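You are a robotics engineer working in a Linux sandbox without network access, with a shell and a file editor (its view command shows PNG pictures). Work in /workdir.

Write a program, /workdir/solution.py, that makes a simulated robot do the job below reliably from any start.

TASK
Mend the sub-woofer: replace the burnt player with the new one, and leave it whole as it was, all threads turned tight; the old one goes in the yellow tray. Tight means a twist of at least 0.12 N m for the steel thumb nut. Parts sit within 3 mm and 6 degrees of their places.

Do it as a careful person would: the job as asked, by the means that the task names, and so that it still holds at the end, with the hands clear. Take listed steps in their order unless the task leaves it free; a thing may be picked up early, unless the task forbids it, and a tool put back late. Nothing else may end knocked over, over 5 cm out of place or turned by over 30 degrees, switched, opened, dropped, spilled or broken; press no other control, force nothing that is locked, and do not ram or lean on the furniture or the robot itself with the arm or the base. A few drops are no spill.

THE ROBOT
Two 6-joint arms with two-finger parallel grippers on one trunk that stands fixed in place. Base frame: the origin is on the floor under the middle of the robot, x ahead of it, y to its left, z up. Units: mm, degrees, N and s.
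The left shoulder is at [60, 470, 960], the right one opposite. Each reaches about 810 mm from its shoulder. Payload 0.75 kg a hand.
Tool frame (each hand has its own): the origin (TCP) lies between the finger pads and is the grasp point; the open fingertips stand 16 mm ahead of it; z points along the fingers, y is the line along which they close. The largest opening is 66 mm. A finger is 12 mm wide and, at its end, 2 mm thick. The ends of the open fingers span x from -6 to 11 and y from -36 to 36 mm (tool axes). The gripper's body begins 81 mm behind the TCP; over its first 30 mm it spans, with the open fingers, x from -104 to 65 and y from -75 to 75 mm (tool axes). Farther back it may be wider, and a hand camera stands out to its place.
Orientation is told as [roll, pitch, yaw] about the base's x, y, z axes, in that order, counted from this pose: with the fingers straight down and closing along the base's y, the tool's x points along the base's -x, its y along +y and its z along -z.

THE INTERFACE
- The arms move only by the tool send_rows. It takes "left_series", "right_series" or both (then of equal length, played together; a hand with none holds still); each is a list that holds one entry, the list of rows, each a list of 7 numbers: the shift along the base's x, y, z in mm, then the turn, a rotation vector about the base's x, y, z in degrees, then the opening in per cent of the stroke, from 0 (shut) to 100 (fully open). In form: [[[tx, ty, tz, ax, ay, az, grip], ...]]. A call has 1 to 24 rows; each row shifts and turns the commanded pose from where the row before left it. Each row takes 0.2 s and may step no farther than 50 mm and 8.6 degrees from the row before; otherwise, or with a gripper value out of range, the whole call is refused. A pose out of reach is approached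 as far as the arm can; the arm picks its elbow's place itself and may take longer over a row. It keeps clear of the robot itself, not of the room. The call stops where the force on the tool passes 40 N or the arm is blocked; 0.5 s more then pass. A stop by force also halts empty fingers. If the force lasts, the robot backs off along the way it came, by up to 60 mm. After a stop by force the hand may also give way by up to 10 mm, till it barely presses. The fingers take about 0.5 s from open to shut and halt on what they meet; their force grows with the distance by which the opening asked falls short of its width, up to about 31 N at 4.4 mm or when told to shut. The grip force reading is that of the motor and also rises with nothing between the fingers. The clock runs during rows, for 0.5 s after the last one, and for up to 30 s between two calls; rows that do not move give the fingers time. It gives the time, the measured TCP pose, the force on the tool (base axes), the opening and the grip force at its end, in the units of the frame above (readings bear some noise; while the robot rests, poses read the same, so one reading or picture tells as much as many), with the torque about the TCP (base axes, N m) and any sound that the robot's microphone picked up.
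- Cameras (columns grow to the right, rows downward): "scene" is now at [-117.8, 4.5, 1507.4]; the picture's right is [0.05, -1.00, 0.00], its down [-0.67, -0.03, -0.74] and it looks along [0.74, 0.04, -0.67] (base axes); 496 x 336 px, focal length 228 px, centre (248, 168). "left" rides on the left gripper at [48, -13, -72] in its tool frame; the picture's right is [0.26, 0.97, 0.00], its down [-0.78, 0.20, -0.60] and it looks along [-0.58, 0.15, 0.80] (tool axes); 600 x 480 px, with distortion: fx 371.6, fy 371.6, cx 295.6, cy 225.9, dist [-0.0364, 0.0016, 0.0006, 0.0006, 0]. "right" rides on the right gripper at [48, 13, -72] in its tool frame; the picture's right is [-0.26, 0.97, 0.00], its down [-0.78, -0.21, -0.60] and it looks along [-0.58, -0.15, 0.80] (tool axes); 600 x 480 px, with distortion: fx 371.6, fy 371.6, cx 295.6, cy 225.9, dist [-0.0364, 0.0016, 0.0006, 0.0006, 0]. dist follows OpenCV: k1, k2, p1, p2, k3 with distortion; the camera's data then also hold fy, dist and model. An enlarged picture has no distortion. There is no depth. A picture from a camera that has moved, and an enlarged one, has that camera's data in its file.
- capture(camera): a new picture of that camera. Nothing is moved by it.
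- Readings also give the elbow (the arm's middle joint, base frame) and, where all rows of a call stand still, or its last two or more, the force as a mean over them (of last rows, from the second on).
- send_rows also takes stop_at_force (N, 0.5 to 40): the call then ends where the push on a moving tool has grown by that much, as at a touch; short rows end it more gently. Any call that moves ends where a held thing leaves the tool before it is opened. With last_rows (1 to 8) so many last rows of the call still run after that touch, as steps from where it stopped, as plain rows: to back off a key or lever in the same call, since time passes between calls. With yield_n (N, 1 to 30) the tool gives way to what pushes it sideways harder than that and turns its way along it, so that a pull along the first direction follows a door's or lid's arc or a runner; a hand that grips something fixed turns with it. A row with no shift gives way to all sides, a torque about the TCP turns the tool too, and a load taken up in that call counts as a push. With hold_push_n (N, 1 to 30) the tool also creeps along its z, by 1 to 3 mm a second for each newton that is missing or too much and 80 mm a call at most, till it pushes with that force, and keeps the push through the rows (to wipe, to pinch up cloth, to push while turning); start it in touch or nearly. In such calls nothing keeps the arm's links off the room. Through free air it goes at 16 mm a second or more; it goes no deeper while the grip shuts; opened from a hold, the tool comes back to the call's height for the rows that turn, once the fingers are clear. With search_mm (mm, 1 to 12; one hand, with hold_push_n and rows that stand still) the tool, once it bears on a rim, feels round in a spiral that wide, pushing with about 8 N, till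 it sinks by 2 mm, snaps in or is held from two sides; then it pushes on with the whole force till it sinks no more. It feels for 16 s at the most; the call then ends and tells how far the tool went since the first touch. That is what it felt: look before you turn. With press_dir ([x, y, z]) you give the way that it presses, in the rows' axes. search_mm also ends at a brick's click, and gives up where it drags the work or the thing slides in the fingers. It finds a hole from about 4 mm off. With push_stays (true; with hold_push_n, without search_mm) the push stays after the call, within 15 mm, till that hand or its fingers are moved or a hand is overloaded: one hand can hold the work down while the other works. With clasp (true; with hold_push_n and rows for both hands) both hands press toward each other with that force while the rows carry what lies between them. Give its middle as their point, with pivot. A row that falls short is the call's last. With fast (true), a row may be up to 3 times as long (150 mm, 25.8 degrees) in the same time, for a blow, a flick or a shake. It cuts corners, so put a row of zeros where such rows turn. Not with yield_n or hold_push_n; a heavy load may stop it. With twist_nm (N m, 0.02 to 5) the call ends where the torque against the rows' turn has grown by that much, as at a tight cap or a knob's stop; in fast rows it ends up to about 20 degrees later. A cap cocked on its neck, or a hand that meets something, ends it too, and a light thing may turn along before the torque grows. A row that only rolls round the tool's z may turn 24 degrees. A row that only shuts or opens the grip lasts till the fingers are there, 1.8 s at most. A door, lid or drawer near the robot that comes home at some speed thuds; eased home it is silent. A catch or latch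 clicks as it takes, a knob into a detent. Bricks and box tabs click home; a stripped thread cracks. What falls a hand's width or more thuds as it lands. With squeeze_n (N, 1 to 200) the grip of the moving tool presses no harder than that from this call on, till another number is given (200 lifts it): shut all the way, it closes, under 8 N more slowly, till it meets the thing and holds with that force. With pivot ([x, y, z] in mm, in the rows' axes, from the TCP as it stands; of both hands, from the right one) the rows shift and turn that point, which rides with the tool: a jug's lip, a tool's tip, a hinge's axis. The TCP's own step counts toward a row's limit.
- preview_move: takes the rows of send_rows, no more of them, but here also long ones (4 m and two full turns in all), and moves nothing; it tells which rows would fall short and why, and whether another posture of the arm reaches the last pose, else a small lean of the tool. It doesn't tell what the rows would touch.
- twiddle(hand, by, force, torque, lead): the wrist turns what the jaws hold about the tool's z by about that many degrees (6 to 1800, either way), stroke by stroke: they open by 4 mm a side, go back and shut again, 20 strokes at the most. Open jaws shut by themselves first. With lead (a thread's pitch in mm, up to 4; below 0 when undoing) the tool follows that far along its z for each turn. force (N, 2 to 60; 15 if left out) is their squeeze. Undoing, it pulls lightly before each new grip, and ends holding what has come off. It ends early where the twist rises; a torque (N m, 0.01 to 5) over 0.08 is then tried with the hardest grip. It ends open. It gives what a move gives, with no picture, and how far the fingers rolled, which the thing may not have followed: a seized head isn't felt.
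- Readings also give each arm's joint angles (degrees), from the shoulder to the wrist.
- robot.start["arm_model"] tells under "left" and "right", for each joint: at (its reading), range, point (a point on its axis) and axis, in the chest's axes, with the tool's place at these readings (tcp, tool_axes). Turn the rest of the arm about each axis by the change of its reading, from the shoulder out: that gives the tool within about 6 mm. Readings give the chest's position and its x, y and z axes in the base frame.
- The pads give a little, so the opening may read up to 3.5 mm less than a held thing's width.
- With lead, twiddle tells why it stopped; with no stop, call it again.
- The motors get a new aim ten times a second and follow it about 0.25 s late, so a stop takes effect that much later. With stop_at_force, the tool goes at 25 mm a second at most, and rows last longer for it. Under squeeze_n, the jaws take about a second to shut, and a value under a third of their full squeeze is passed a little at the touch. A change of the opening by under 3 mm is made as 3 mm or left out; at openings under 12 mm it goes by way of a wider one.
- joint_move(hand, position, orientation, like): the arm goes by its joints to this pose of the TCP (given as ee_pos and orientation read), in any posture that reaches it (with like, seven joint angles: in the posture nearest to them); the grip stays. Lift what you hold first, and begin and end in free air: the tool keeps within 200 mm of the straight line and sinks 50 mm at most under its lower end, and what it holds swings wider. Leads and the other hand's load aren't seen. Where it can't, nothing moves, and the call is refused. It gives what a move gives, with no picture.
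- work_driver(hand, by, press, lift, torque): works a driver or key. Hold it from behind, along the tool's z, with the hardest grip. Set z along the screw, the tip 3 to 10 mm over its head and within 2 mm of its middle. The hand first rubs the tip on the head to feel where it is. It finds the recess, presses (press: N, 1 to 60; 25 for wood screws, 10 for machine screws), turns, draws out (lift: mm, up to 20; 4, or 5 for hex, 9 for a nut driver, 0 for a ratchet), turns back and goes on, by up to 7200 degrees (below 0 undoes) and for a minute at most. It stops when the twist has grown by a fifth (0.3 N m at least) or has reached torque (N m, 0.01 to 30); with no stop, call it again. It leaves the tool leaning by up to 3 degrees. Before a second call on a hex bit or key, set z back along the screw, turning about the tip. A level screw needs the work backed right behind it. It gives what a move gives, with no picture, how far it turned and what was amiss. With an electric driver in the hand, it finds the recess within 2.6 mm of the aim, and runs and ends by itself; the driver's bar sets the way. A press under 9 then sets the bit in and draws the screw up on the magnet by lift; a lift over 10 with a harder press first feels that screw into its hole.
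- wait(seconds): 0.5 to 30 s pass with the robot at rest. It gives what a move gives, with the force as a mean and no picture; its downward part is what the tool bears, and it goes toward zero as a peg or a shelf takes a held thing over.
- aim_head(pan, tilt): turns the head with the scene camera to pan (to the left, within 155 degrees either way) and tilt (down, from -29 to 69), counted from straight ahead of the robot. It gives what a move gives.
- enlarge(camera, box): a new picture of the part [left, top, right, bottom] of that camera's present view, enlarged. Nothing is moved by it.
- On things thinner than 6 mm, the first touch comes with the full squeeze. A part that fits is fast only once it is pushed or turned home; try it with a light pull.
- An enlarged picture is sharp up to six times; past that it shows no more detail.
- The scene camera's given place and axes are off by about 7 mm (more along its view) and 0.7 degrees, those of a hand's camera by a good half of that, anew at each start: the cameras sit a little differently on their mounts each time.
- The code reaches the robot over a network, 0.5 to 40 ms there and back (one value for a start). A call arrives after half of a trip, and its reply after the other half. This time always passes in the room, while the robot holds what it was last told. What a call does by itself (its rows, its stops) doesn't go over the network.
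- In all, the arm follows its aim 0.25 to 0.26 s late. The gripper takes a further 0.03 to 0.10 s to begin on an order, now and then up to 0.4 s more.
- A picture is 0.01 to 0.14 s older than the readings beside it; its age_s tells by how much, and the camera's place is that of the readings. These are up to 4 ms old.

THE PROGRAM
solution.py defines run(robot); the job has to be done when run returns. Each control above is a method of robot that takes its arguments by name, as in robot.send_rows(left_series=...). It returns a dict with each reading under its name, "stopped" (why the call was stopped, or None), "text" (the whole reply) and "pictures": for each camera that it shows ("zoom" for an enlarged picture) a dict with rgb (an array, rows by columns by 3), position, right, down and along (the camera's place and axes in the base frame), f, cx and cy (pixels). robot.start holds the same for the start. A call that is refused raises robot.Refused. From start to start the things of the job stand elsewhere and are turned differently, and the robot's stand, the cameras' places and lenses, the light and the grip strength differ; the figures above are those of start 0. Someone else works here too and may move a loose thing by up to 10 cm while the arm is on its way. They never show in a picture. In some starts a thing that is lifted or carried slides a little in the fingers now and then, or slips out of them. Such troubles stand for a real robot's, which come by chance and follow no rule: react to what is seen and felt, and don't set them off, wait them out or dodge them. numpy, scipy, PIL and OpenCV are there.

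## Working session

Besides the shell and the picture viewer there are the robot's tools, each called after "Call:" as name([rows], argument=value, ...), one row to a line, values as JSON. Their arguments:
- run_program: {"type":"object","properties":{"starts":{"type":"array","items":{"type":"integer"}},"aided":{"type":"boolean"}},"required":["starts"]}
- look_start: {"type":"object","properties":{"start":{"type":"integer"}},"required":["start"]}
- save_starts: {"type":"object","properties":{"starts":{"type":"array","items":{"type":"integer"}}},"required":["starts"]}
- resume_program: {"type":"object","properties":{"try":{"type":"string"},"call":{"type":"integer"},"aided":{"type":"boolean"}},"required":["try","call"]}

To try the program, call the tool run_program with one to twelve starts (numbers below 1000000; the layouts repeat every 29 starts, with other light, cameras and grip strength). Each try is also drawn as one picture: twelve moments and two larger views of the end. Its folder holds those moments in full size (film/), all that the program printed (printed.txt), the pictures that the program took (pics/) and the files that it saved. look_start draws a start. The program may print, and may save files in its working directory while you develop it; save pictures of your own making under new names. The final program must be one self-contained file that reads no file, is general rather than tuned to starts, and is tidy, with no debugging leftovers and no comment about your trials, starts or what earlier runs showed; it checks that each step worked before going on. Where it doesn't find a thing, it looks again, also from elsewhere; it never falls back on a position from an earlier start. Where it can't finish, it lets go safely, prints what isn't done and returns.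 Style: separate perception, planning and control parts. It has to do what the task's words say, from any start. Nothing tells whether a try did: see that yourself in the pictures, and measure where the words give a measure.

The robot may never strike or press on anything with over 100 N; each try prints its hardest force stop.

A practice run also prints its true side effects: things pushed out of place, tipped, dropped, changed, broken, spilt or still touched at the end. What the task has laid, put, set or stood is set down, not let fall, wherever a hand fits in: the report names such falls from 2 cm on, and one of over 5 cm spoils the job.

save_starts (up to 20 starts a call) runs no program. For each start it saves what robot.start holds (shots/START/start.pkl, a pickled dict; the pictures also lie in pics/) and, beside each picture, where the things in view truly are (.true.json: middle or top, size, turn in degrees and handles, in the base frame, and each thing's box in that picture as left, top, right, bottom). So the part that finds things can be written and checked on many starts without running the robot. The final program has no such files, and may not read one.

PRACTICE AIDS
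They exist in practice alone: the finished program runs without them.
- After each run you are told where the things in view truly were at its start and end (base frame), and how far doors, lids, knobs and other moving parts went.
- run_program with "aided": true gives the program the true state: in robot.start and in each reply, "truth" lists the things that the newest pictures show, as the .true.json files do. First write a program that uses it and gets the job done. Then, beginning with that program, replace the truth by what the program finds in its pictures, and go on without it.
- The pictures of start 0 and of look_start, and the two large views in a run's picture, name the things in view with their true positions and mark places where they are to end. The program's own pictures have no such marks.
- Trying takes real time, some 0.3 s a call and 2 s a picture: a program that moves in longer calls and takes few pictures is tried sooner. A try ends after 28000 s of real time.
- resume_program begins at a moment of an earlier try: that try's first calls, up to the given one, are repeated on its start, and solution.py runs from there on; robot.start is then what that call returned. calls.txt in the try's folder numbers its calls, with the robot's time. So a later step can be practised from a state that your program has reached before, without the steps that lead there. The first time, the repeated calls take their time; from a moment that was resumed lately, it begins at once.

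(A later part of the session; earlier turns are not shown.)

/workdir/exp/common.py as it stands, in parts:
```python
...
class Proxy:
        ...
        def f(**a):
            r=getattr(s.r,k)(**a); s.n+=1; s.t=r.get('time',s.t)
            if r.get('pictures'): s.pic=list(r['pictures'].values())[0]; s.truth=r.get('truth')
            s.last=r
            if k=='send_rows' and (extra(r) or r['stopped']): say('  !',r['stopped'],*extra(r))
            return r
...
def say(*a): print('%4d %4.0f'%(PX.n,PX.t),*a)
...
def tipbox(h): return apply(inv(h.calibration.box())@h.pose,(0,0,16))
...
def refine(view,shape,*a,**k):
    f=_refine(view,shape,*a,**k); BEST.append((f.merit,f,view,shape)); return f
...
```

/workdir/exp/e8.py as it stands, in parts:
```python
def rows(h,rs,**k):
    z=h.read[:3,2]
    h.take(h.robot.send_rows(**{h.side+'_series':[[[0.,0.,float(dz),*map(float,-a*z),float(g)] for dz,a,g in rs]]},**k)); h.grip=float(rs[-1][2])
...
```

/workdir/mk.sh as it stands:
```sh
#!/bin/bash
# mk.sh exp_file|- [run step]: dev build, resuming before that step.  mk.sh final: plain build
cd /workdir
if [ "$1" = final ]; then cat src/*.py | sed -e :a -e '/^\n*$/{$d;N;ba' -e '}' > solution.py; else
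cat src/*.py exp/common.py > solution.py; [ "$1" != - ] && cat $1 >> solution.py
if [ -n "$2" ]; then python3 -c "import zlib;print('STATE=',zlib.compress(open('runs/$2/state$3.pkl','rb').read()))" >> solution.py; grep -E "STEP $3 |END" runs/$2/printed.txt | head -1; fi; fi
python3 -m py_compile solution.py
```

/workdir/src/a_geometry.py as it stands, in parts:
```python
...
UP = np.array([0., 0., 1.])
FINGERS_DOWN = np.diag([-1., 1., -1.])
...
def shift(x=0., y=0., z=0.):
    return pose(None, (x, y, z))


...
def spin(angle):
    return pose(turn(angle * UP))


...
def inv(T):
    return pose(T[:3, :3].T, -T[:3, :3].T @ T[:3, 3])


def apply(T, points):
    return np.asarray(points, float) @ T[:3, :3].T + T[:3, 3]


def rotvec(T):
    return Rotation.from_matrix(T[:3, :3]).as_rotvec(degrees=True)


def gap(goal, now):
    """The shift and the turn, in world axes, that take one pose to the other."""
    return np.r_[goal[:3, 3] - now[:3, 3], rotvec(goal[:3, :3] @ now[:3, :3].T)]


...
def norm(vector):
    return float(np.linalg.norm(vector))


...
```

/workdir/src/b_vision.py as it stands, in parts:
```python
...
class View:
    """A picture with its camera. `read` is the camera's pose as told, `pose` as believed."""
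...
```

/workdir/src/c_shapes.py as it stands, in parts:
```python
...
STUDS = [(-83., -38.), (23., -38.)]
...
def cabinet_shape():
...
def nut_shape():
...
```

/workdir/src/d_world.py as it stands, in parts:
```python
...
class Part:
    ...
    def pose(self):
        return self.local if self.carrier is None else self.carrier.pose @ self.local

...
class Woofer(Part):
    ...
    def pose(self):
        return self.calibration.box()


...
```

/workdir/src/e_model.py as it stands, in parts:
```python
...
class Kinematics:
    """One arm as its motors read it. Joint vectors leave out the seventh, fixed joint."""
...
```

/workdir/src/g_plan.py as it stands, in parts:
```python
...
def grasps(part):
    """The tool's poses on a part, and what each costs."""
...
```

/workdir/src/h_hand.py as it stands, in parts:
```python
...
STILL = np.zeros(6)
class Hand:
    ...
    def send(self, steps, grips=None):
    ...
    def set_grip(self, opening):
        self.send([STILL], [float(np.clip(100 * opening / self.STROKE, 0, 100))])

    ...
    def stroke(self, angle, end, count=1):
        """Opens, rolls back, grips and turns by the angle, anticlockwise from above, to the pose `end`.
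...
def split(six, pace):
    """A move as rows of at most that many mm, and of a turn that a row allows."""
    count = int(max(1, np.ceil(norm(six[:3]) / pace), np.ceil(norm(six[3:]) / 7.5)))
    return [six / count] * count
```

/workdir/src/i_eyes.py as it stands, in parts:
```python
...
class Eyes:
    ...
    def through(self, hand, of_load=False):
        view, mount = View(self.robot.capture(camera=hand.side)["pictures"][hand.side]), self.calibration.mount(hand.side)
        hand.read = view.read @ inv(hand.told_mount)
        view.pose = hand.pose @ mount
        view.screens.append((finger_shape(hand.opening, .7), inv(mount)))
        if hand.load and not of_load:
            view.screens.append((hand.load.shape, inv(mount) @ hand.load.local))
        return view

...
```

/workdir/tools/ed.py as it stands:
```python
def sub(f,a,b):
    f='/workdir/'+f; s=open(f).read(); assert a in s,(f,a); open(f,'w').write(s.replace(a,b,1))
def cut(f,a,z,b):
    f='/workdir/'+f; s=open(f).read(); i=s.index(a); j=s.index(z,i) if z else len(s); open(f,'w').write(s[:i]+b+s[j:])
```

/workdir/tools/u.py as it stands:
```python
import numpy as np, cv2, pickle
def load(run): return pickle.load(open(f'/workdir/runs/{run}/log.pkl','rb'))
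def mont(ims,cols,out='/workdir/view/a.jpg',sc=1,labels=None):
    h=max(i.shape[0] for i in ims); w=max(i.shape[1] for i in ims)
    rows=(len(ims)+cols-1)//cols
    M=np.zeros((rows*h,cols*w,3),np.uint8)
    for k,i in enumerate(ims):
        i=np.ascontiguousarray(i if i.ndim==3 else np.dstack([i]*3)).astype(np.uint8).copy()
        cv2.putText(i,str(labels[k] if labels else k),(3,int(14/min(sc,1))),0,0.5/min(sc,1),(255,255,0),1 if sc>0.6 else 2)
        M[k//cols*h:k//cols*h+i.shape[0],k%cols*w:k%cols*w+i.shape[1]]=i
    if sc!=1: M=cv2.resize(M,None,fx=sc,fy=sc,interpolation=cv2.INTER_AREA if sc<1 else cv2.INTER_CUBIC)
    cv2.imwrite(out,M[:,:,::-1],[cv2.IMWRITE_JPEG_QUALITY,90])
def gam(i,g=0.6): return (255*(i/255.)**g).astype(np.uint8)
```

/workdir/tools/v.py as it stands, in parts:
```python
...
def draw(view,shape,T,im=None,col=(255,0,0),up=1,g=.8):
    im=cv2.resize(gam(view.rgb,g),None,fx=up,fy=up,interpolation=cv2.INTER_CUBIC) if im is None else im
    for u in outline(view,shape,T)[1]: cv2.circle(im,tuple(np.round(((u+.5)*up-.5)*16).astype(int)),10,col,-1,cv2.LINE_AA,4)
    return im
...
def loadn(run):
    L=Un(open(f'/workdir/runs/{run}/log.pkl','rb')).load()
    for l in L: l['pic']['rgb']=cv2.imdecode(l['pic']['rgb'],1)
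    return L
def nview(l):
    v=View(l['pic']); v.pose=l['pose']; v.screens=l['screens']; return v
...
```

Call:
resume_program(try="026_start0", call=522, aided=true)

```text
start 0: the program ran to its end; ended at 1856 s after 477 calls; force stops 0; side effects: none; picture: runs/033_start0/film.png
truly, at the start (base frame, mm): new player middle [597.0, -63.0, 756.0], turned 128.0 degrees; sub-woofer face panel middle [495.0, 100.0, 870.0], turned -90.0 degrees; black control knob middle [419.0, 138.0, 890.0], turned -90.0 degrees; black control knob middle [455.0, 138.0, 890.0], turned -90.0 degrees; black control knob middle [491.0, 138.0, 890.0], turned -90.0 degrees; burnt player middle [465.0, 62.0, 866.0], turned -90.0 degrees; yellow tray top [383.0, -103.0, 744.0], turned 105.0 degrees; small sub-woofer middle [495.0, 100.0, 817.0], turned -90.0 degrees; yellow tray middle [383.0, -103.0, 751.0], turned 105.0 degrees
truly, at the end (base frame, mm): new player middle [465.0, 69.0, 866.0], turned -94.0 degrees; sub-woofer face panel middle [498.0, 104.0, 870.0], turned -94.0 degrees; burnt player middle [386.0, -111.0, 760.0], turned -149.0 degrees; yellow tray top [383.0, -103.0, 744.0], turned 105.0 degrees; yellow audio lead middle [383.0, 652.0, 742.0]; rear right speaker middle [575.0, 475.0, 792.0], turned -90.0 degrees
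  0.1] slack 30
 757 1547   sink left 1.0 xy [-0.2  1.4] F [10.9 -7.7 10.4]
 763 1552   ! None heard: snap
 768 1557   press False F [ 3.6 -3.2 30.7] dz -0.6 strain -41
 776 1569   sink left 1.1 xy [0.5 0.7] F [-2.2  1.5  9. ]
 785 1578   press False F [-1.3  1.2 31.4] dz 0.1 strain -31
 787 1580   see face panel 0.70 [ 0.1 -0.2 -0.1  0. ]
 787 1580 STEP 16 press knob 1 home
 789 1584   see knob 1 0.74 [ 0.6  3.3  2.6 -0. ]
 791 1590   see knob 1 0.66 [ 1.1 -1.  -0.5 -0. ]
 795 1595   load m0.53 n109 [-1.8  0.6  0.3  0.4 -0.2  0.1] w 17.0
 801 1601   pull (5, 15) True Fmin -4.9 w 17.0
 805 1608   load m0.55 n104 [-0.3  0.1  0.5 -0.1 -0.2 -0. ] w 17.0
 811 1620   settle 5 [-0.2  0.  -0.3] [-0.5  0.7 -0. ] slack 153
 816 1624   sink left 1.3 xy [-0.5  0.2] F [ 2.1 -0.9 11.8]
 820 1628   ! None heard: snap
 826 1634   press False F [-4.5  6.5 34.1] dz -6.9 strain -25
 832 1643   sink left 6.3 xy [ 0.8 -0.2] F [-3.4  2.9 12.9]
 837 1648   press False F [ 0.4  0.6 31.5] dz 0.0 strain -19
 839 1650   see knob 1 0.73 [-0.4 -0.1  1.3 -0. ]
 839 1650 STEP 17 press knob 2 home
 841 1654   see knob 2 0.73 [-2.6  0.4  4.2  0. ]
 843 1658   see knob 2 0.61 [ 1.1  0.4 -0.3 -0. ]
 847 1664   load m0.51 n110 [-1.5  0.6  0.4  0.5 -0.2  0.1] w 17.0
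 853 1670   pull (5, 15) True Fmin -4.8 w 17.0
 856 1676   load m0.57 n106 [-0.3  0.1  0.6 -0.  -0.2 -0. ] w 17.0
 865 1689   sink left 1.5 xy [-0.3  0.2] F [ 2.  -0.4 10.2]
 868 1692   ! None heard: snap
 875 1698   press False F [-1.   2.  31.2] dz -6.4 strain -26
 881 1708   sink left 6.0 xy [0.1 0. ] F [ 0.1 -0.9 14.5]
 889 1716   press False F [ 1.7  0.8 36.7] dz 0.1 strain -28
 891 1717   see knob 2 0.68 [-0.5 -0.1  1.5 -0. ]
 891 1717 STEP 18 press knob 3 home
 893 1721   see knob 3 0.75 [-2.6  0.1  3.6  0. ]
 895 1726   see knob 3 0.61 [ 0.9  0.2 -0.  -0. ]
 899 1731   load m0.50 n108 [-2.   0.7  0.4  0.2 -0.2  0.1] w 17.0
 906 1738   pull (5, 15) True Fmin -5.6 w 17.0
 910 1746   load m0.59 n107 [-0.3  0.1  0.5 -0.1 -0.1  0. ] w 17.0
 915 1755   settle 4 [ 0.1 -0.2  0.1] [-0.7  0.3  0.1] slack 101
 920 1760   sink left 1.7 xy [-0.5  0.7] F [-0.4 -0.4 10.3]
 926 1766   ! None heard: snap
 931 1770   press False F [ 2.7 -1.7 34.1] dz -6.5 strain -29
 937 1780   sink left 5.9 xy [0.3 0.2] F [ 2.8 -1.  12.6]
 946 1789   press False F [-4.6  2.3 31. ] dz 0.1 strain -30
 948 1791   see knob 3 0.67 [-0.5 -0.1  1.3  0. ]
 948 1791 STEP 19 slide the sub-woofer back
 997 1849   sight m0.57 n213 [ 2.5  4.3 -0.4 -3.8]
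 999 1856 END
```

```bash
cd /workdir; head -42 runs/033_start0/printed.txt | cut -c1-150; grep -E "^(75[0-9]|76[0-9]|81[2-9]|82[0-6]) " runs/033_start0/rows.txt | sed 's/ l [0-9]* \[[^]]*\]//; s/Tz.*lag/lag/' | cut -c1-140
```

```text
 522    0 STEP 12 screw on thumb nut 1
 525  969   see thumb nut 1 0.71 [ 0.7 -0.2 -0.8  0. ]
 529  976   load m0.60 n96 [-1.7  0.9  0.1 -0.   0.   0.1] w 19.8
 535  981   pull (5, 15) True Fmin -3.8 w 19.8
 539  989   load m0.74 n94 [-0.2  0.   0.4 -0.  -0.4  0. ] w 19.8
 544  998   settle 4 [ 0.2  0.3 -0.1] [-0.   0.   0.3] slack 118
 546 1000   sink left 4.5 xy [0.2 0.1] F [ 1.  -0.9 11.3]
 549 1003   load m0.74 n94 [-0.2  0.   0.4 -0.1 -0.5  0. ] w 19.8
 555 1014   settle 5 [-0.2  0.1 -0.2] [-0.2 -0.2  0.2] slack 116
 557 1016   sink left 4.5 xy [ 0.2 -0.1] F [0.1 0.4 9.2]
 560 1020   load m0.72 n94 [-0.2  0.1  0.4 -0.1 -0.5  0. ] w 19.8
 566 1028   sink left 4.5 xy [ 0.  -0.2] F [ 1.1 -0.7  9. ]
 569 1032   load m0.71 n94 [-0.2  0.1  0.3 -0.1 -0.7 -0. ] w 19.8
 577 1048   settle 7 [-0.4  0.3  0. ] [-0.3 -0.2  0.2] slack 114
 582 1052   sink left -1.6 xy [-0.3 -0.6] F [ 0.6  0.7 11.9]
 598 1102   pull (3, 8) False Fmin -11.7 w 19.5
 626 1212 STEP 13 screw on and tighten thumb nut 2
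 629 1218   see thumb nut 2 0.69 [ 0.2  0.1 -1.1  0. ]
 633 1225   load m0.66 n96 [-1.6  0.9  0.1 -0.3 -0.2 -0. ] w 19.8
 640 1232   pull (5, 15) True Fmin -4.8 w 19.8
 644 1239   load m0.66 n94 [-0.2  0.1  0.4 -0.  -0.1 -0. ] w 19.8
 652 1249   sink left -1.8 xy [-0.9  0.5] F [ 2.1 -2.1 10.2]
 657 1265   sight m0.57 n327 [ 0.2 -0.3  0.2 -0.1]
 666 1295   pull (3, 8) False Fmin -10.8 w 19.8
 671 1312   sight m0.57 n329 [ 1.1 -2.   0.2 -0.7]
 675 1328   sight m0.57 n324 [ 0.1 -0.2  0.2 -0. ]
 683 1361   sight m0.55 n319 [ 0.4 -0.5  0.2 -0.2]
 698 1425   twist -44.0 0.17 lag -1.5
 699 1428   twist -12 0.12 lag -1.3
 700 1431   twist -12 0.11 lag -1.3
 701 1434   twist -12 0.07 lag -1.2
 702 1439   twist -44.0 0.57 lag -4.1
 703 1441   twist -12 0.16 lag -1.3
 704 1444   twist -12 0.13 lag -1.3
 705 1447   twist -12 0.2 lag -1.4
 706 1450   twist -12 0.41 lag -2.9
 708 1452 STEP 14 tighten thumb nut 1
 717 1479   twist -44.0 0.18 lag -1.2
 719 1483   twist -12 0.13 lag -1.1
 720 1486   twist -12 0.1 lag -1.1
 721 1489   twist -12 0.28 lag -2.3
 722 1492   twist -12 0.4 lag -2.7
750 1540.0 tip [ 61.6  -0.8 158.9] F [ 3.8 -2.   0.8] lag [ 0.   0.1 -1.6  0.1  0.2  0. ]
751 1541.0 tip [ 60.5  -0.7 153.1] F [ 4.5 -3.6  1.1] lag [ 1.   0.3  0.2  0.   0.  -0.1]
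752 1541.9 tip [ 60.8  -1.2 151.1] F [ 3.8 -2.3  0.5] lag [ 0.8  0.7 -1.8  0.2  0.2 -0.1]
753 1542.9 tip [ 61.1  -1.5 148. ] F [ 4.  -2.7  2.5] lag [ 0.5  0.9 -2.7  0.3  0.3 -0.1]
754 1543.8 tip [ 61.2  -1.9 146.6] F [ 2.2 -0.8  0.8] lag [ 0.5  1.3 -3.8  0.3  0.4 -0.1]
755 1544.8 tip [ 61.6  -1.8 144.5] F [-6.3  4.  -2.1] lag [-0.9  1.9 -4.2  0.6  0.7 -0.2]
756 1545.7 tip [ 61.5  -1.7 144.4] F [ 4.2 -1.8  1.2] lag [-0.9  1.9 -6.6  0.6  0.7 -0.2]
757 1546.6 tip [ 61.6  -1.7 143.5] F [10.9 -7.7 10.4] lag [-1.5  2.2 -8.2  0.8  1.1 -0.2]
758 1547.6 tip [ 61.6  -1.8 143.5] F [10.3 -7.  12. ] lag [ -1.8   2.5 -11.1   1.1   1.5  -0.2]
759 1548.5 tip [ 61.6  -1.7 143.6] F [-3.9  2.3  6.4] lag [ -2.4   2.9 -14.3   1.3   1.8  -0.2]
760 1549.5 tip [ 61.5  -1.7 143.5] F [-1.3  1.4 10.4] lag [ -3.1   3.3 -17.2   1.5   2.   -0.2]
761 1550.4 tip [ 61.7  -1.6 143.1] F [-1.8  1.2 12.4] lag [ -3.8   3.6 -19.8   1.8   2.3  -0.2]
762 1551.4 tip [ 61.6  -1.6 143.1] F [ 2.3 -1.3 16. ] lag [ -4.3   4.  -22.8   2.    2.5  -0.2]
763 1552.3 tip [ 61.8  -2.1 142.9] F [-3.1  3.2 16.1] lag [ -5.1   5.  -25.6   1.9   3.2  -0.2] heard: snap
764 1553.3 tip [ 61.8  -2.1 142.9] F [-6.7  4.1 16.3] lag [ -5.8   5.4 -28.6   1.9   3.4  -0.1]
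765 1554.2 tip [ 61.8  -2.  142.9] F [ 4.7 -3.4 23.1] lag [ -6.4   5.8 -31.6   2.    3.7  -0.1]
766 1555.2 tip [ 61.9  -2.1 142.9] F [-9.6  6.  19.3] lag [ -7.2   6.3 -34.6   2.2   4.   -0.1]
767 1556.1 tip [ 61.9  -2.  142.9] F [ 1.8 -1.9 27.6] lag [ -7.7   6.7 -37.6   2.4   4.3  -0.1]
768 1557.0 tip [ 61.9  -2.  142.9] F [ 3.6 -3.2 30.7] lag [ -8.4   7.1 -40.6   2.6   4.6  -0.1]
769 1559.0 tip [ 61.7  -2.3 142.9] F [-2.2  1.6 -3.3] lag [ 0.4  0.3 -0.   0.   0.2  0. ]
812 1620.5 tip [-75.6  37.4 160.6] F [-0.2  0.6  3.2] lag [ 0.2 -0.2  0.3  0.   0.   0. ]
813 1621.4 tip [-75.4  37.4 155.6] F [ 1.  -1.7  2.4] lag [ 0.1 -0.3  1.3  0.   0.   0. ]
814 1622.4 tip [-75.5  37.2 152.6] F [ 0.9 -0.7  2.3] lag [ 0.2 -0.2  0.3  0.   0.1 -0. ]
815 1623.3 tip [-75.5  37.2 150.2] F [0.7 0.7 5.9] lag [ 0.2 -0.2  0.2  0.   0.1 -0. ]
816 1624.3 tip [-75.1  37.  150. ] F [ 2.1 -0.9 11.8] lag [-0.1 -0.  -2.1  0.1  0.3 -0. ]
817 1625.2 tip [-74.8  37.  149.9] F [-1.2  1.6 16.6] lag [-0.3 -0.  -5.   0.2  0.4 -0. ]
818 1626.2 tip [-75.   37.  149.9] F [ 1.7 -1.7 17.9] lag [-2.4  1.7 -8.   0.9  1.1 -0.1]
819 1627.1 tip [-75.   37.1 149.9] F [ 0.6 -0.8 18.6] lag [ -3.4   2.5 -11.    1.1   1.5  -0.1]
820 1628.1 tip [-75.1  37.5 149. ] F [-2.9  2.7 19.5] lag [ -4.3   3.1 -13.1   1.3   1.7  -0.2] heard: snap
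821 1629.0 tip [-75.   37.5 148.9] F [-1.7  1.2 24.7] lag [ -5.1   3.7 -16.    1.5   2.   -0.2]
822 1630.0 tip [-74.8  37.5 148.7] F [ 0.4  0.6 27.1] lag [ -6.2   4.5 -18.8   1.8   2.3   0. ]
823 1630.9 tip [-74.8  37.3 148.4] F [-1.9  2.4 27.1] lag [ -7.2   5.5 -21.5   2.    2.6   0.1]
824 1631.8 tip [-74.8  37.4 146.4] F [ 1.2 -1.  28.6] lag [ -8.    6.2 -22.5   2.4   3.    0.1]
825 1632.8 tip [-75.1  37.6 143.1] F [-2.4  2.6 27.9] lag [ -8.2   6.3 -22.3   2.3   2.9   0. ]
826 1633.7 tip [-75.   37.6 143.1] F [-4.5  6.5 34.1] lag [ -8.2   6.3 -25.3   2.3   2.8   0. ]
```

View /workdir/runs/033_start0/film.png

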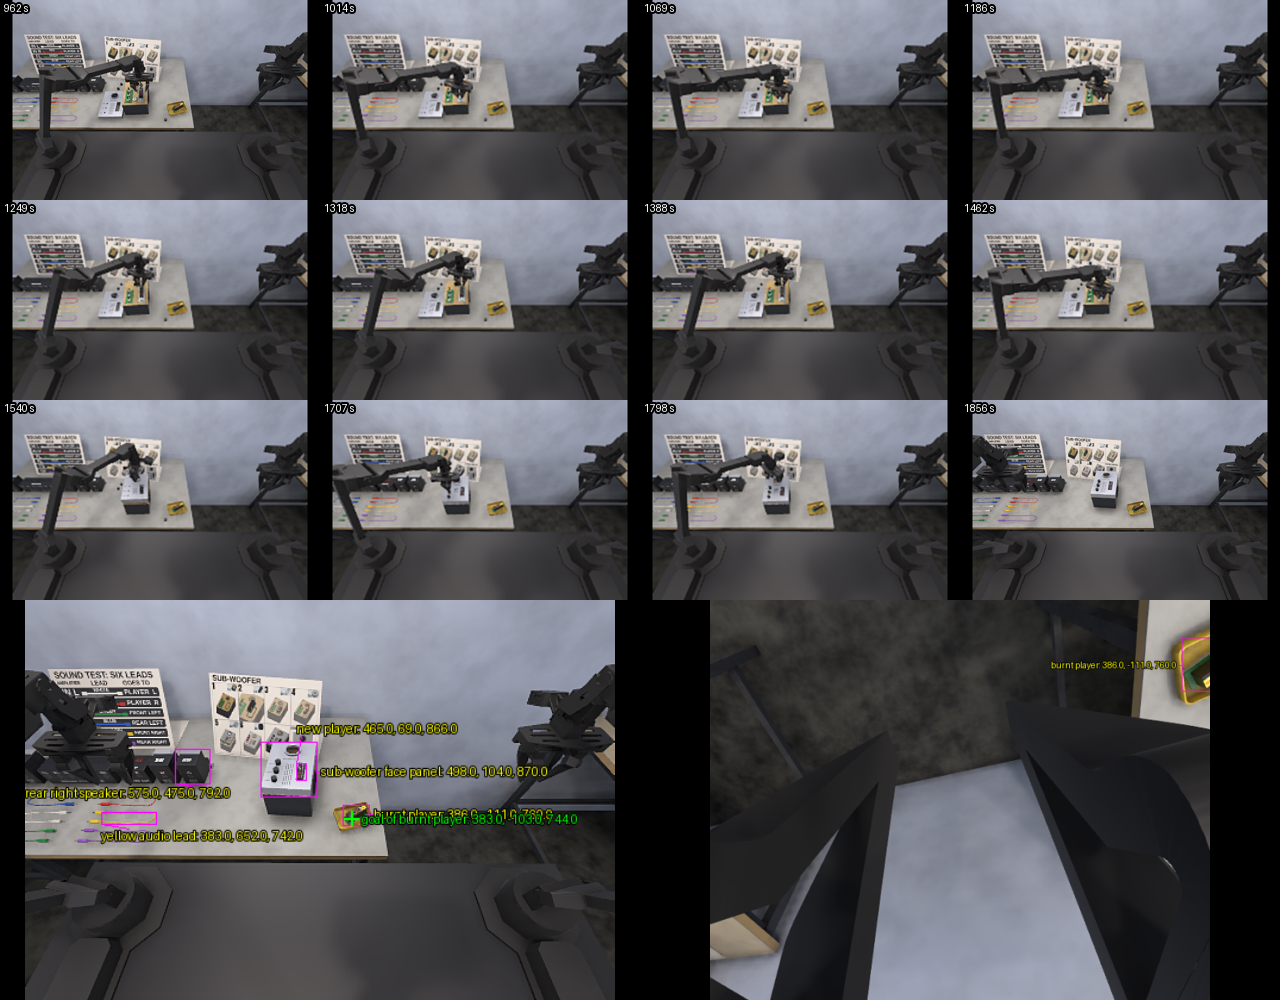

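```bash
cd /workdir; python3 - <<'E'
exec(open('/workdir/tools/v.py').read())
np.set_printoptions(precision=1,suppress=True,linewidth=200)
L=loadn('033_start0')
for l in L:
    if 'load' in l['tag'] and l['tag'][:2] in('12','13','16','17') or l['n'] in (525,629,791,843):
        ts=[t for t in l['truth'] if ('nut' in t['name'] or 'knob' in t['name'])]
        v=nview(l); W=v.pose@l['fits'][-1][1]
        t=min(ts,key=lambda t:norm(t['centre']-W[:3,3]))
        print(l['n'],l['tag'],t['centre'],t['tilt'],t['foot_top_z'],'belief',apply(W,(0,0,6 if 'nut' in t['name'] else 7.5)),W[:2,2]*57,'tool',-l['tool'][:2,2]*57,'in tool',apply(inv(l['tool'])@W,(0,0,4)))
E
```

```text
525 12:left [371.0, 160.0, 856.0] 0 [850.0, 862.0] belief [374.4 157.3 857.6] [-0.1  0.3] tool [ 0.5 -0.3] in tool [-6.2  3.4 44.4]
529 12:load [371.0, 160.0, 856.0] 1 [850.0, 862.0] belief [374.1 157.5 857.6] [ 0.6 -0.4] tool [ 0.6 -0.3] in tool [ 0.5  0.9 15.7]
539 12:load [360.0, 128.0, 904.0] 0 [898.0, 911.0] belief [363.1 125.6 905.4] [ 0.1 -0.1] tool [ 0.5 -0.2] in tool [ 0.2  0.9 16.1]
549 12:load [360.0, 127.0, 906.0] 0 [900.0, 912.0] belief [363.4 125.  907.3] [ 0.2 -0.3] tool [ 0.6 -0.4] in tool [ 0.3  0.9 16.1]
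560 12:load [360.0, 127.0, 905.0] 0 [899.0, 911.0] belief [363.  124.1 906.6] [ 0.2 -0.3] tool [ 0.7 -0.4] in tool [ 0.3  0.9 16. ]
569 12:load [360.0, 126.0, 906.0] 0 [900.0, 912.0] belief [363.1 124.1 908.3] [ 0.1 -0.2] tool [ 0.7 -0.3] in tool [ 0.3  1.  16. ]
629 13:left [449.0, 161.0, 856.0] 0 [850.0, 862.0] belief [451.7 157.2 858. ] [0.1 0.6] tool [ 0.6 -0.1] in tool [-5.9  3.1 43.6]
633 13:load [449.0, 161.0, 856.0] 0 [850.0, 862.0] belief [452.  157.6 858.4] [0.3 0.1] tool [ 0.6 -0.1] in tool [-0.3  0.9 15.7]
644 13:load [467.0, 129.0, 904.0] 1 [898.0, 910.0] belief [469.6 125.7 906. ] [ 0.2 -0.3] tool [ 0.5 -0.1] in tool [-0.5  1.  16.1]
791 16:left [298.0, -27.0, 747.0] 0 [740.0, 755.0] belief [299.8 -27.2 750.9] [-0.4 -0.7] tool [-0.5 -0.4] in tool [-5.5 -6.  45. ]
795 16:load [299.0, -27.0, 748.0] 0 [740.0, 755.0] belief [300.6 -27.6 750.6] [-0.3 -0.3] tool [-0.4 -0.8] in tool [ 0.8  0.6 17.1]
805 16:load [368.0, 195.0, 924.0] 0 [917.0, 932.0] belief [369.7 193.  929. ] [-0.7 -0.5] tool [-0.3 -0.8] in tool [ 0.5  0.7 17.6]
843 17:left [562.0, 324.0, 747.0] 0 [740.0, 755.0] belief [566.4 319.  753. ] [ 0.1 -0.3] tool [ 0.1 -0.5] in tool [-3.5 -6.1 44.7]
847 17:load [563.0, 325.0, 748.0] 0 [740.0, 755.0] belief [567.6 319.9 752.7] [-0.1 -0.1] tool [ 0.2 -0.5] in tool [ 0.8  0.6 16.7]
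856 17:load [404.0, 198.0, 923.0] 1 [916.0, 931.0] belief [406.4 195.2 927.9] [-0.7 -0.7] tool [-0.3 -1.1] in tool [ 0.5  0.7 17.3]
```

```bash
cd /workdir; python3 - <<'E'
exec(open('/workdir/tools/v.py').read())
np.set_printoptions(precision=1,suppress=True,linewidth=200)
L=loadn('033_start0'); ims=[]
for l in L:
    if l['tag'] in('12:left','13:left','14:left') and l['n'] in list(range(600,627))+list(range(685,720)):
        v=nview(l); Tb=l['fits'][0][1]; st=STUDS[l['tag'][:2]=='13']
        P=Tb@shift(*st,124.5+(max(0,(626-l['n'])*.15) if l['n']<630 else 0)); f=refine(v,nut_shape(),P,P,(3,3,.05,.05,.05,.1))
        c=refine(v,cabinet_shape(),Tb,Tb@shift(*st,130),(3,3,3,.3,.3,1))
        print(l['n'],l['tag'],'%.2f'%f.merit,(inv(Tb)@f.T)[:3,3],'kalman',(inv(l['box'])@v.pose@f.T)[:3,3],'cab',(inv(c.T)@f.T)[:3,3])
    if l['n'] in (540,645):
        v=nview(l); sh,T=l['fits'][0]; ims.append(draw(v,sh,T,up=2)[:700,200:1000])
mont(ims,2)
E
grep -E "^(54[0-6]|57[7-9]|58[0-3]|64[5-9]|65[0-3]) " runs/033_start0/rows.txt | sed 's/Tz.*lag/lag/' | cut -c1-170
```

```text
603 12:left 0.67 [-82.9 -38.  127.9] kalman [-82.3 -39.8 127.4] cab [-82.8 -37.5 128.4]
607 12:left 0.67 [-82.9 -38.1 127.3] kalman [-82.9 -38.5 127. ] cab [-82.8 -37.6 127.8]
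611 12:left 0.70 [-82.8 -37.9 126.7] kalman [-83.4 -38.6 126.3] cab [-82.8 -37.6 127.3]
615 12:left 0.69 [-82.8 -38.1 126.1] kalman [-82.5 -38.3 125.5] cab [-82.8 -37.6 126.6]
619 12:left 0.68 [-82.8 -38.1 125.5] kalman [-83.2 -37.9 125. ] cab [-82.7 -37.6 126.1]
623 12:left 0.65 [-82.8 -38.1 124.9] kalman [-83.  -37.7 124.7] cab [-82.7 -37.3 124.8]
687 13:left 0.56 [ 23.7 -38.3 124.5] kalman [ 23.6 -38.4 123.9] cab [ 23.6 -37.7 124. ]
691 13:left 0.60 [ 23.4 -38.2 124.5] kalman [ 23.7 -39.1 123.9] cab [ 23.2 -37.7 123.9]
696 13:left 0.63 [ 23.2 -38.1 124.5] kalman [ 23.3 -38.6 123.7] cab [ 22.8 -37.8 123.8]
710 14:left 0.61 [-82.7 -38.5 124.5] kalman [-81.7 -37.9 124.2] cab [-82.7 -37.9 125. ]
718 14:left 0.69 [-82.7 -38.3 124.5] kalman [-82.6 -38.8 124. ] cab [-82.8 -37.7 124.8]
541 991.1 l 8 [  1.9  -7.3 -16.3   0.    0.    0. ] tip [-81.8 -38.9 145.7] F [-0.1  0.3  2. ] lag [-0.2 -0.5 -0.7 -0.  -0.1 -0. ]
542 993.3 l 8 [-1.3 -0.1 -0.4  0.   0.   0. ] tip [-83.2 -40.2 145.2] F [ 0.2 -0.2  2.7] lag [0.1 1.2 0.1 0.  0.1 0. ]
543 995.4 l 8 [ 0.   1.3 -0.1  0.   0.   0. ] tip [-84.  -39.2 146. ] F [ 0.2 -0.1  2.7] lag [ 0.8  0.3 -0.9  0.   0.1 -0.1]
544 997.6 l 8 [ 0.6  0.2 -0.6  0.   0.   0. ] tip [-83.3 -39.2 145.2] F [ 0.5 -0.2  2.2] lag [-0.   0.3  0.2  0.   0.   0. ]
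545 998.5 l 2 [ 0.1  0.2 -4.   0.   0.   0. ] tip [-83.5 -39.1 140.8] F [-0.1 -0.4  3.3] lag [ 0.3 -0.   0.3  0.   0.   0. ]
546 999.5 l 2 [ 0.2  0.1 -4.   0.   0.   0. ] tip [-83.3 -39.  138.7] F [ 1.  -0.9 11.3] lag [ 0.4  0.1 -1.6  0.   0.1  0. ]
577 1047.5 l 8 [ 0.1 -0.3  0.2  0.   0.   0. ] tip [-81.3 -39.9 145. ] F [ 0.5 -0.7  2.7] lag [-0.5  0.6 -0.1 -0.  -0.1  0. ]
578 1048.4 l 2 [-0.2  0.2 -4.   0.   0.   0. ] tip [-81.7 -40.3 141.2] F [ 0.8 -1.2  1.9] lag [ 0.3  0.5 -0.3  0.1  0.2 -0. ]
579 1049.4 l 2 [-0.   0.4 -4.   0.   0.   0. ] tip [-82.  -39.6 136.4] F [-0.9  1.2  2.5] lag [0.6 0.3 0.5 0.  0.  0. ]
580 1050.3 l 2 [ 0.   0.  -2.5  0.   0.   0. ] tip [-81.6 -39.6 134.8] F [1.9 0.7 3.2] lag [ 0.2  0.3 -0.4  0.   0.1 -0. ]
581 1051.3 l 2 [ 0.   0.  -2.5  0.   0.   0. ] tip [-81.6 -39.  132.6] F [-0.4  1.   6.1] lag [ 0.2 -0.3 -0.7  0.   0.1 -0. ]
582 1052.2 l 2 [ 0.   0.  -2.5  0.   0.   0. ] tip [-81.4 -39.  132.6] F [ 0.6  0.7 11.9] lag [ 0.1 -0.3 -3.2  0.1  0.2 -0.1]
583 1053.4 l 3 [ 1.4 -1.4  8.8 -0.7 -0.7  0.1] tip [-81.5 -39.1 132.6] F [ 0.3 -0.6  1.9] lag [ 1.6 -1.6  5.6 -0.6 -0.5  0.1]
646 1242.1 l 8 [  1.2  -5.2 -16.4   0.    0.    0. ] tip [ 22.8 -38.5 144.5] F [ 0.5 -0.4  2.2] lag [ 0.3 -0.7  0.2  0.3  0.3 -0. ]
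647 1244.3 l 8 [-0.4 -0.2  0.4  0.   0.   0. ] tip [ 22.  -39.  144.4] F [ 0.6 -0.3  2.6] lag [ 0.4  0.4  0.5 -0.1 -0.   0. ]
648 1245.2 l 2 [ 0.1  0.2 -4.   0.   0.   0. ] tip [ 22.4 -39.4 141.3] F [ 0.9 -0.1  2.6] lag [-0.3  0.5 -0.9  0.1  0.  -0. ]
649 1246.2 l 2 [-0.1  0.4 -4.   0.   0.   0. ] tip [ 22.5 -39.5 138. ] F [ 0.5 -1.   3.9] lag [-0.4  0.9 -1.5  0.2  0.2 -0. ]
650 1247.1 l 2 [ 0.   0.  -2.5  0.   0.   0. ] tip [ 22.9 -39.2 136.1] F [ 2.9 -1.6  3. ] lag [-0.7  0.6 -2.1  0.3  0.3 -0.1]
651 1248.0 l 2 [ 0.   0.  -2.5  0.   0.   0. ] tip [ 23.  -39.3 132.5] F [ 1.5 -0.8  5.1] lag [-0.8  0.7 -1.1  0.2  0.1 -0.1]
652 1249.0 l 2 [ 0.   0.  -2.5  0.   0.   0. ] tip [ 23.  -39.3 132.4] F [ 2.1 -2.1 10.2] lag [-0.9  0.7 -3.5  0.2  0.1 -0.1]
653 1250.2 l 3 [ 2.6 -2.  10.7 -0.7 -0.8  0.1] tip [ 23.2 -39.7 133.3] F [-7.9  6.2 -2.6] lag [ 1.5 -1.   6.3 -0.6 -0.7 -0.1]
```

View /workdir/view/a.jpg

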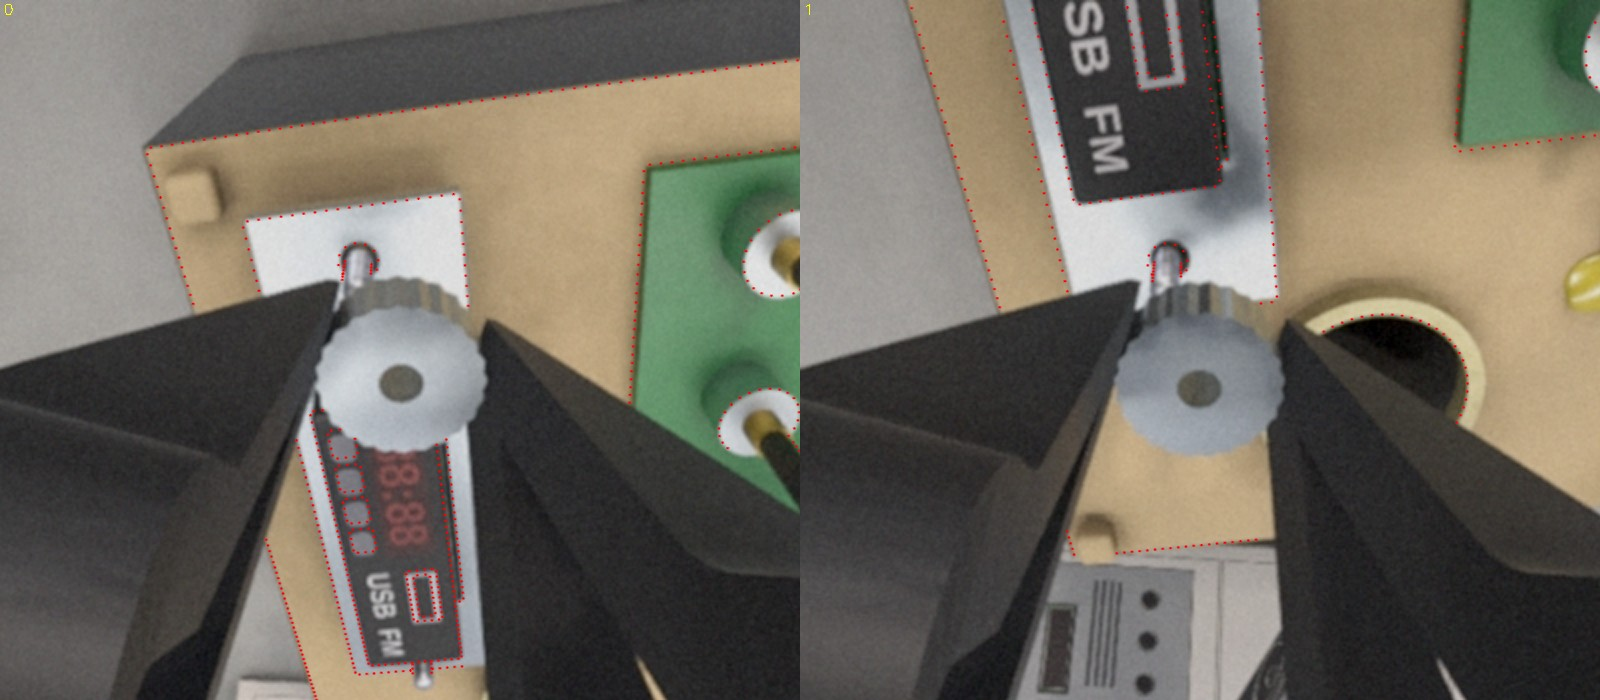

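```bash
cd /workdir; python3 - <<'E'
exec(open('/workdir/tools/v.py').read())
np.set_printoptions(precision=2,suppress=True,linewidth=200)
for f in sorted(glob.glob('shots/*/start.pkl'))[:5]:
    s=pickle.load(open(f,'rb'))
    for side in ('left','right'):
        k=Kinematics(s,side); r=pose(Rotation.from_euler("xyz",s[side+'_orientation'],degrees=True).as_matrix()@FINGERS_DOWN,s[side+'_ee_pos'])
        print(f[6:9],side,gap(k.tool,r),(inv(r)@View(s['pictures'][side]).read)[:3,3],(inv(k.tool)@View(s['pictures'][side]).read)[:3,3])
L=loadn('033_start0'); rows={int(l.split()[0]):l for l in open('runs/033_start0/rows.txt')}
for l in L[:40:3]:
    if l['n']-1 in rows and 'tool' in l:
        t=np.array(rows[l['n']-1].split('tip [')[1].split(']')[0].split(),float); print(l['n'],apply(inv(l['tool'])@l['box'],t))
E
```

```text
0/s left [-0.2   0.1   0.1   0.    0.04 -0.04] [ 48.26 -11.52 -71.79] [ 48.09 -11.65 -71.66]
0/s right [-0.2   0.3   0.4  -0.02  0.02 -0.02] [ 48.73  13.87 -72.74] [ 48.56  13.53 -72.32]
1/s left [ 0.    0.    0.1   0.04 -0.03 -0.02] [ 47.78 -13.97 -71.78] [ 47.73 -13.93 -71.72]
1/s right [-0.1   0.1  -0.1   0.03 -0.01  0.04] [ 47.67  12.15 -72.53] [ 47.55  12.13 -72.63]
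10/ left [-0.1  -0.2   0.   -0.04  0.01  0.04] [ 49.63 -13.47 -71.69] [ 49.56 -13.29 -71.67]
10/ right [ 0.1  -0.1   0.1   0.   -0.04  0.05] [ 48.96  11.87 -72.52] [ 48.99  12.02 -72.45]
11/ left [ 0.11 -0.09 -0.1   0.05 -0.05  0.04] [ 47.61 -11.73 -72.01] [ 47.67 -11.55 -72.16]
11/ right [-0.09 -0.09  0.1  -0.01  0.01 -0.01] [ 48.63  13.64 -72.56] [ 48.56  13.71 -72.46]
12/ left [ 0.1  -0.1   0.1  -0.01  0.04 -0.05] [ 46.75 -13.12 -71.7 ] [ 46.89 -13.07 -71.57]
12/ right [-0.2   0.2   0.2  -0.   -0.03  0.02] [ 47.61  13.28 -72.57] [ 47.37  13.1  -72.39]
525 [-1.49  1.15 16.15]
560 [-0.97  0.02 16.22]
603 [-0.71 -0.16 16.39]
615 [-0.67  0.09 16.04]
629 [-1.77  1.19 15.87]
671 [-0.65  0.06 16.3 ]
683 [-0.78 -0.16 16.13]
696 [-0.95 -0.06 16.17]
726 [-1.02 -0.05 16.16]
742 [-1.68  1.32 16.28]
791 [-1.21  0.11 16.33]
```

```bash
cd /workdir; python3 - <<'E'
exec(open('/workdir/tools/v.py').read())
np.set_printoptions(precision=2,suppress=True,linewidth=200)
L=loadn('025_start0'); rows={int(l.split()[0]):l for l in open('runs/025_start0/rows.txt')}
for l in L[:20]+L[20::7]:
    if l['n']-1 in rows and 'tool' in l:
        t=np.array(rows[l['n']-1].split('tip [')[1].split(']')[0].split(),float); print(l['n'],l['tag'][:9],apply(inv(l['tool'])@l['box'],t)-16*UP,apply(l['box'],t)-apply(l['tool'],16*UP),rotvec(l['tool'][:3,:3]@FINGERS_DOWN).round(),l['tool'][:3,3].round())
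E
```

```text
9 0:left [-1.09  0.19  0.28] [ 0.95 -0.57 -0.25] [ -1.  -1. -41.] [ 435.  124. 1043.]
11 0:left [-0.99  0.13  0.29] [ 0.83 -0.56 -0.26] [ -1.  -1. -41.] [ 435.  124. 1043.]
13 0:left [-1.04  0.18  0.17] [ 0.91 -0.55 -0.14] [ -1.  -2. -41.] [ 435.  124. 1042.]
16 0:left [-1.22 -0.08  0.2 ] [ 0.87 -0.86 -0.16] [ -1.  -2. -41.] [ 436.  126. 1044.]
18 0:left [-0.02 -0.23  0.5 ] [ 0.13 -0.26 -0.47] [-6. -5. 15.] [ 450.   89. 1011.]
21 0:left [-1.85  1.66  0.25] [ 1.49 -2.01 -0.12] [  0.  -4. -95.] [ 483.  148. 1008.]
23 0:left [-1.61  0.29  0.39] [ 1.43 -0.83  0.31] [ -9. -23. -40.] [443. 136. 965.]
25 0:left [-1.16  0.07  0.16] [ 0.93 -0.71 -0.09] [ -1.  -4. -40.] [478. 110. 966.]
28 0:right [ 0.91 -0.39 -0.04] [-0.22 -0.93 -0.27] [  9. -18.  52.] [ 411.   11. 1013.]
30 0:right [ 0.88 -0.25 -0.12] [-0.33 -0.84 -0.18] [  9. -18.  52.] [ 411.   11. 1013.]
32 0:right [ 0.85 -0.33 -0.08] [-0.25 -0.85 -0.21] [  9. -18.  52.] [ 411.   11. 1013.]
35 0:right [ 0.81 -0.21 -0.02] [-0.3  -0.73 -0.26] [  9. -18.  52.] [ 411.   11. 1013.]
37 0:right [1.38 0.48 0.23] [ 0.09 -1.29 -0.72] [ -1. -30. 105.] [461.  11. 985.]
40 0:right [-0.64 -0.15 -0.06] [ 0.6  -0.23  0.17] [ 22. -16.  -3.] [417.  57. 988.]
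42 0:right [ 0.61 -0.29  0.13] [-0.07 -0.57 -0.38] [ 12. -24.  51.] [449.  46. 951.]
44 0:right [ 0.7  -0.07 -0.16] [-0.36 -0.59 -0.2 ] [ 13. -27.  51.] [458.  54. 944.]
52 1:left [-1.18  0.56  0.53] [ 1.33 -0.4  -0.23] [ -5. -13. -41.] [556. 100. 923.]
95 2:left [-1.21  0.18  0.19] [ 1.15 -0.43 -0.17] [  0.  -1. -29.] [298. -32. 791.]
132 grasp kno [-0.27  0.03  0.41] [ 0.27  0.03 -0.41] [-0.  0.  1.] [444. 179. 904.]
183 5:load [-1.91  1.48 -0.03] [ 1.5  -1.9   0.01] [ -1.   1. -89.] [473. 326. 814.]
211 6:left [ 0.19 -0.1   0.01] [-0.14 -0.17 -0.01] [ 0.  0. 23.] [364. 106. 886.]
232 6:left [-0.03 -0.16  0.1 ] [ 0.09 -0.14 -0.1 ] [ 0. -0. 22.] [363. 110. 889.]
273 grasp thu [ 0.07 -0.09  0.23] [-0.03 -0.1  -0.23] [ 0. -0. 21.] [469. 111. 884.]
295 7:left [ 0.07 -0.    0.31] [-0.06 -0.03 -0.31] [ 0.  0. 22.] [470. 117. 888.]
338 7:load [ 0.32 -0.03  0.28] [-0.28 -0.16 -0.28] [-0.  1. 24.] [472. 122. 920.]
374 8:load [ 0.59 -0.09  0.39] [-0.46 -0.38 -0.39] [-0.  1. 31.] [379. 323. 815.]
445 10:right [ 0.23 -0.35  0.18] [ 0.03 -0.36 -0.28] [  7. -32.  20.] [377.  20. 821.]
485 10:left [-0.43 -0.3   0.26] [ 0.45 -0.29 -0.23] [-4. -1.  2.] [421. 117. 918.]
```

```bash
cd /workdir; python3 - <<'E'
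exec(open('tools/ed.py').read())
sub('src/i_eyes.py','        hand.read = view.read @ inv(hand.told_mount)\n','')
E
grep -E "^(69[7-9]|70[0-6]|71[7-9]|72[0-2]) " runs/033_start0/rows.txt | cut -c1-170
cat > exp/s.py <<'E'
STOP=13
def ends(h,nut): return spin(-22)@min(grasps(nut)[0], key=lambda hold: norm(gap(nut.pose @ hold, h.pose)))
def after(job):
    h=job.hands['left']; nut=job.bench.nuts[1]; end=ends(h,nut)
    for k in range(11): h.stroke(-44,nut.pose@end)
    def yaw():
        job.eyes.through(h); return [t['yaw'] for t in PX.truth if 'nut' in t['name']]
    half=np.r_[0,0,0,h.aim[:3,2]]
    h.set_grip(28); h.send([-20*half]); end=spin(20)@end
    for k in range(14):
        h.stroke.__wrapped__(h,-12,nut.pose@end); o=[]
        for j in range(3):
            o.append('%.2f/%.1f'%(h.torque[2],(gap(h.aim,h.read)-h.free_lag)[5]))
            if j<2: h.send([STILL])
        say(*o,yaw(),tipbox(h),h.opening)
E
./mk.sh exp/s.py 030_start0 14
```

```text
697 1420.4 l 16 [ 0.8 -0.4  1.3 -0.  -0.  -0. ] tip [ 24.7 -40.1 130.4] F [ 5.6 -4.5  6.9] Tz -0.01 w 19.8 lag [ 1.6  0.2  5.4 -0.8 -0.4 -0.3]
698 1425.1 l 16 [-0.  -0.2 -0.7 -0.  -0.  -0. ] tip [ 25.9 -40.5 130.3] F [ 6.  -5.9  5.6] Tz 0.17 w 19.5 lag [ 0.5  0.4  4.8 -0.6 -0.2 -1.5]
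699 1428.0 l 8 [-0.5 -0.1 -0.7  0.1  0.2 -1.1] tip [ 25.8 -40.4 129.8] F [ 4.1 -2.9  2.8] Tz 0.12 w 19.5 lag [ 0.   0.1  4.6 -0.5 -0.1 -1.3]
700 1430.9 l 8 [-0.6  0.1 -0.4  0.  -0.  -0. ] tip [ 24.  -39.9 128.4] F [-4.5  3.2 -0.7] Tz 0.11 w 19.5 lag [ 1.1 -0.   5.6 -0.9 -0.2 -1.3]
701 1433.9 l 8 [-0.4  0.2  0.3  0.  -0.  -0. ] tip [ 23.1 -39.5 128.4] F [-5.   4.5 -0.2] Tz 0.07 w 19.5 lag [ 1.6 -0.1  5.9 -1.  -0.5 -1.2]
702 1438.9 l 16 [ 0.1  0.2  0.3 -0.   0.   0. ] tip [ 22.  -39.8 128.6] F [ 5.  -6.6  8.3] Tz 0.57 w 19.5 lag [ 2.8  0.3  6.  -1.  -0.5 -4.1]
703 1441.2 l 8 [ 1.3 -0.7  0.2 -0.1 -0.1 -1.9] tip [ 26.  -41.  130.7] F [ 7.5 -6.4  7.1] Tz 0.16 w 19.8 lag [ 0.2  0.5  4.1 -0.6  0.1 -1.3]
704 1444.2 l 8 [-0.6 -0.  -0.9  0.   0.  -0. ] tip [ 25.4 -40.9 129.5] F [-4.4  3.4  0.6] Tz 0.13 w 19.8 lag [ 0.2  0.4  4.5 -0.5  0.  -1.3]
705 1446.9 l 8 [-1.2  0.6 -0.3 -0.   0.  -0. ] tip [ 23.5 -39.8 126.3] F [ 4.  -5.1  1.4] Tz 0.20 w 19.8 lag [ 0.9 -0.   7.4 -0.8 -0.3 -1.4]
706 1449.9 l 8 [ 0.4 -0.4  1.3 -0.   0.  -0. ] tip [ 22.8 -39.4 126.7] F [-0.5 -1.   0.3] Tz 0.41 w 19.8 lag [ 1.9 -0.8  8.3 -0.9 -0.5 -2.9]
717 1479.3 l 16 [-0.1 -0.1 -0.6 -0.   0.  -0. ] tip [-81.9 -40.  129.7] F [ 0.7 -1.6  5.9] Tz 0.18 w 19.5 lag [ 1.3 -1.3  3.2 -0.5 -0.6 -1.2]
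719 1483.2 l 8 [ 0.5 -0.3 -0.4 -0.   0.  -0. ] tip [-81.1 -40.1 129.3] F [-0.1 -0.2  1.6] Tz 0.13 w 19.8 lag [ 0.9 -1.1  3.3 -0.4 -0.3 -1.1]
720 1486.1 l 8 [-0.5  0.2 -0.1 -0.   0.  -0. ] tip [-81.1 -40.1 128.9] F [ 1.8 -2.1  3. ] Tz 0.10 w 19.5 lag [ 0.4 -1.   3.6 -0.4 -0.3 -1.1]
721 1488.9 l 8 [-0.4  0.   0.1  0.   0.  -0. ] tip [-81.6 -40.3 128.8] F [-1.5  0.9  0.2] Tz 0.28 w 19.5 lag [ 0.5 -0.8  3.7 -0.3 -0.5 -2.3]
722 1491.6 l 8 [-0.4  0.1  0.1 -0.   0.2 -1.2] tip [-83.5 -39.3 128.4] F [-1.7 -0.2  5.8] Tz 0.40 w 19.5 lag [ 1.8 -1.5  4.2 -0.5 -0.6 -2.7]
 580    0 END
```

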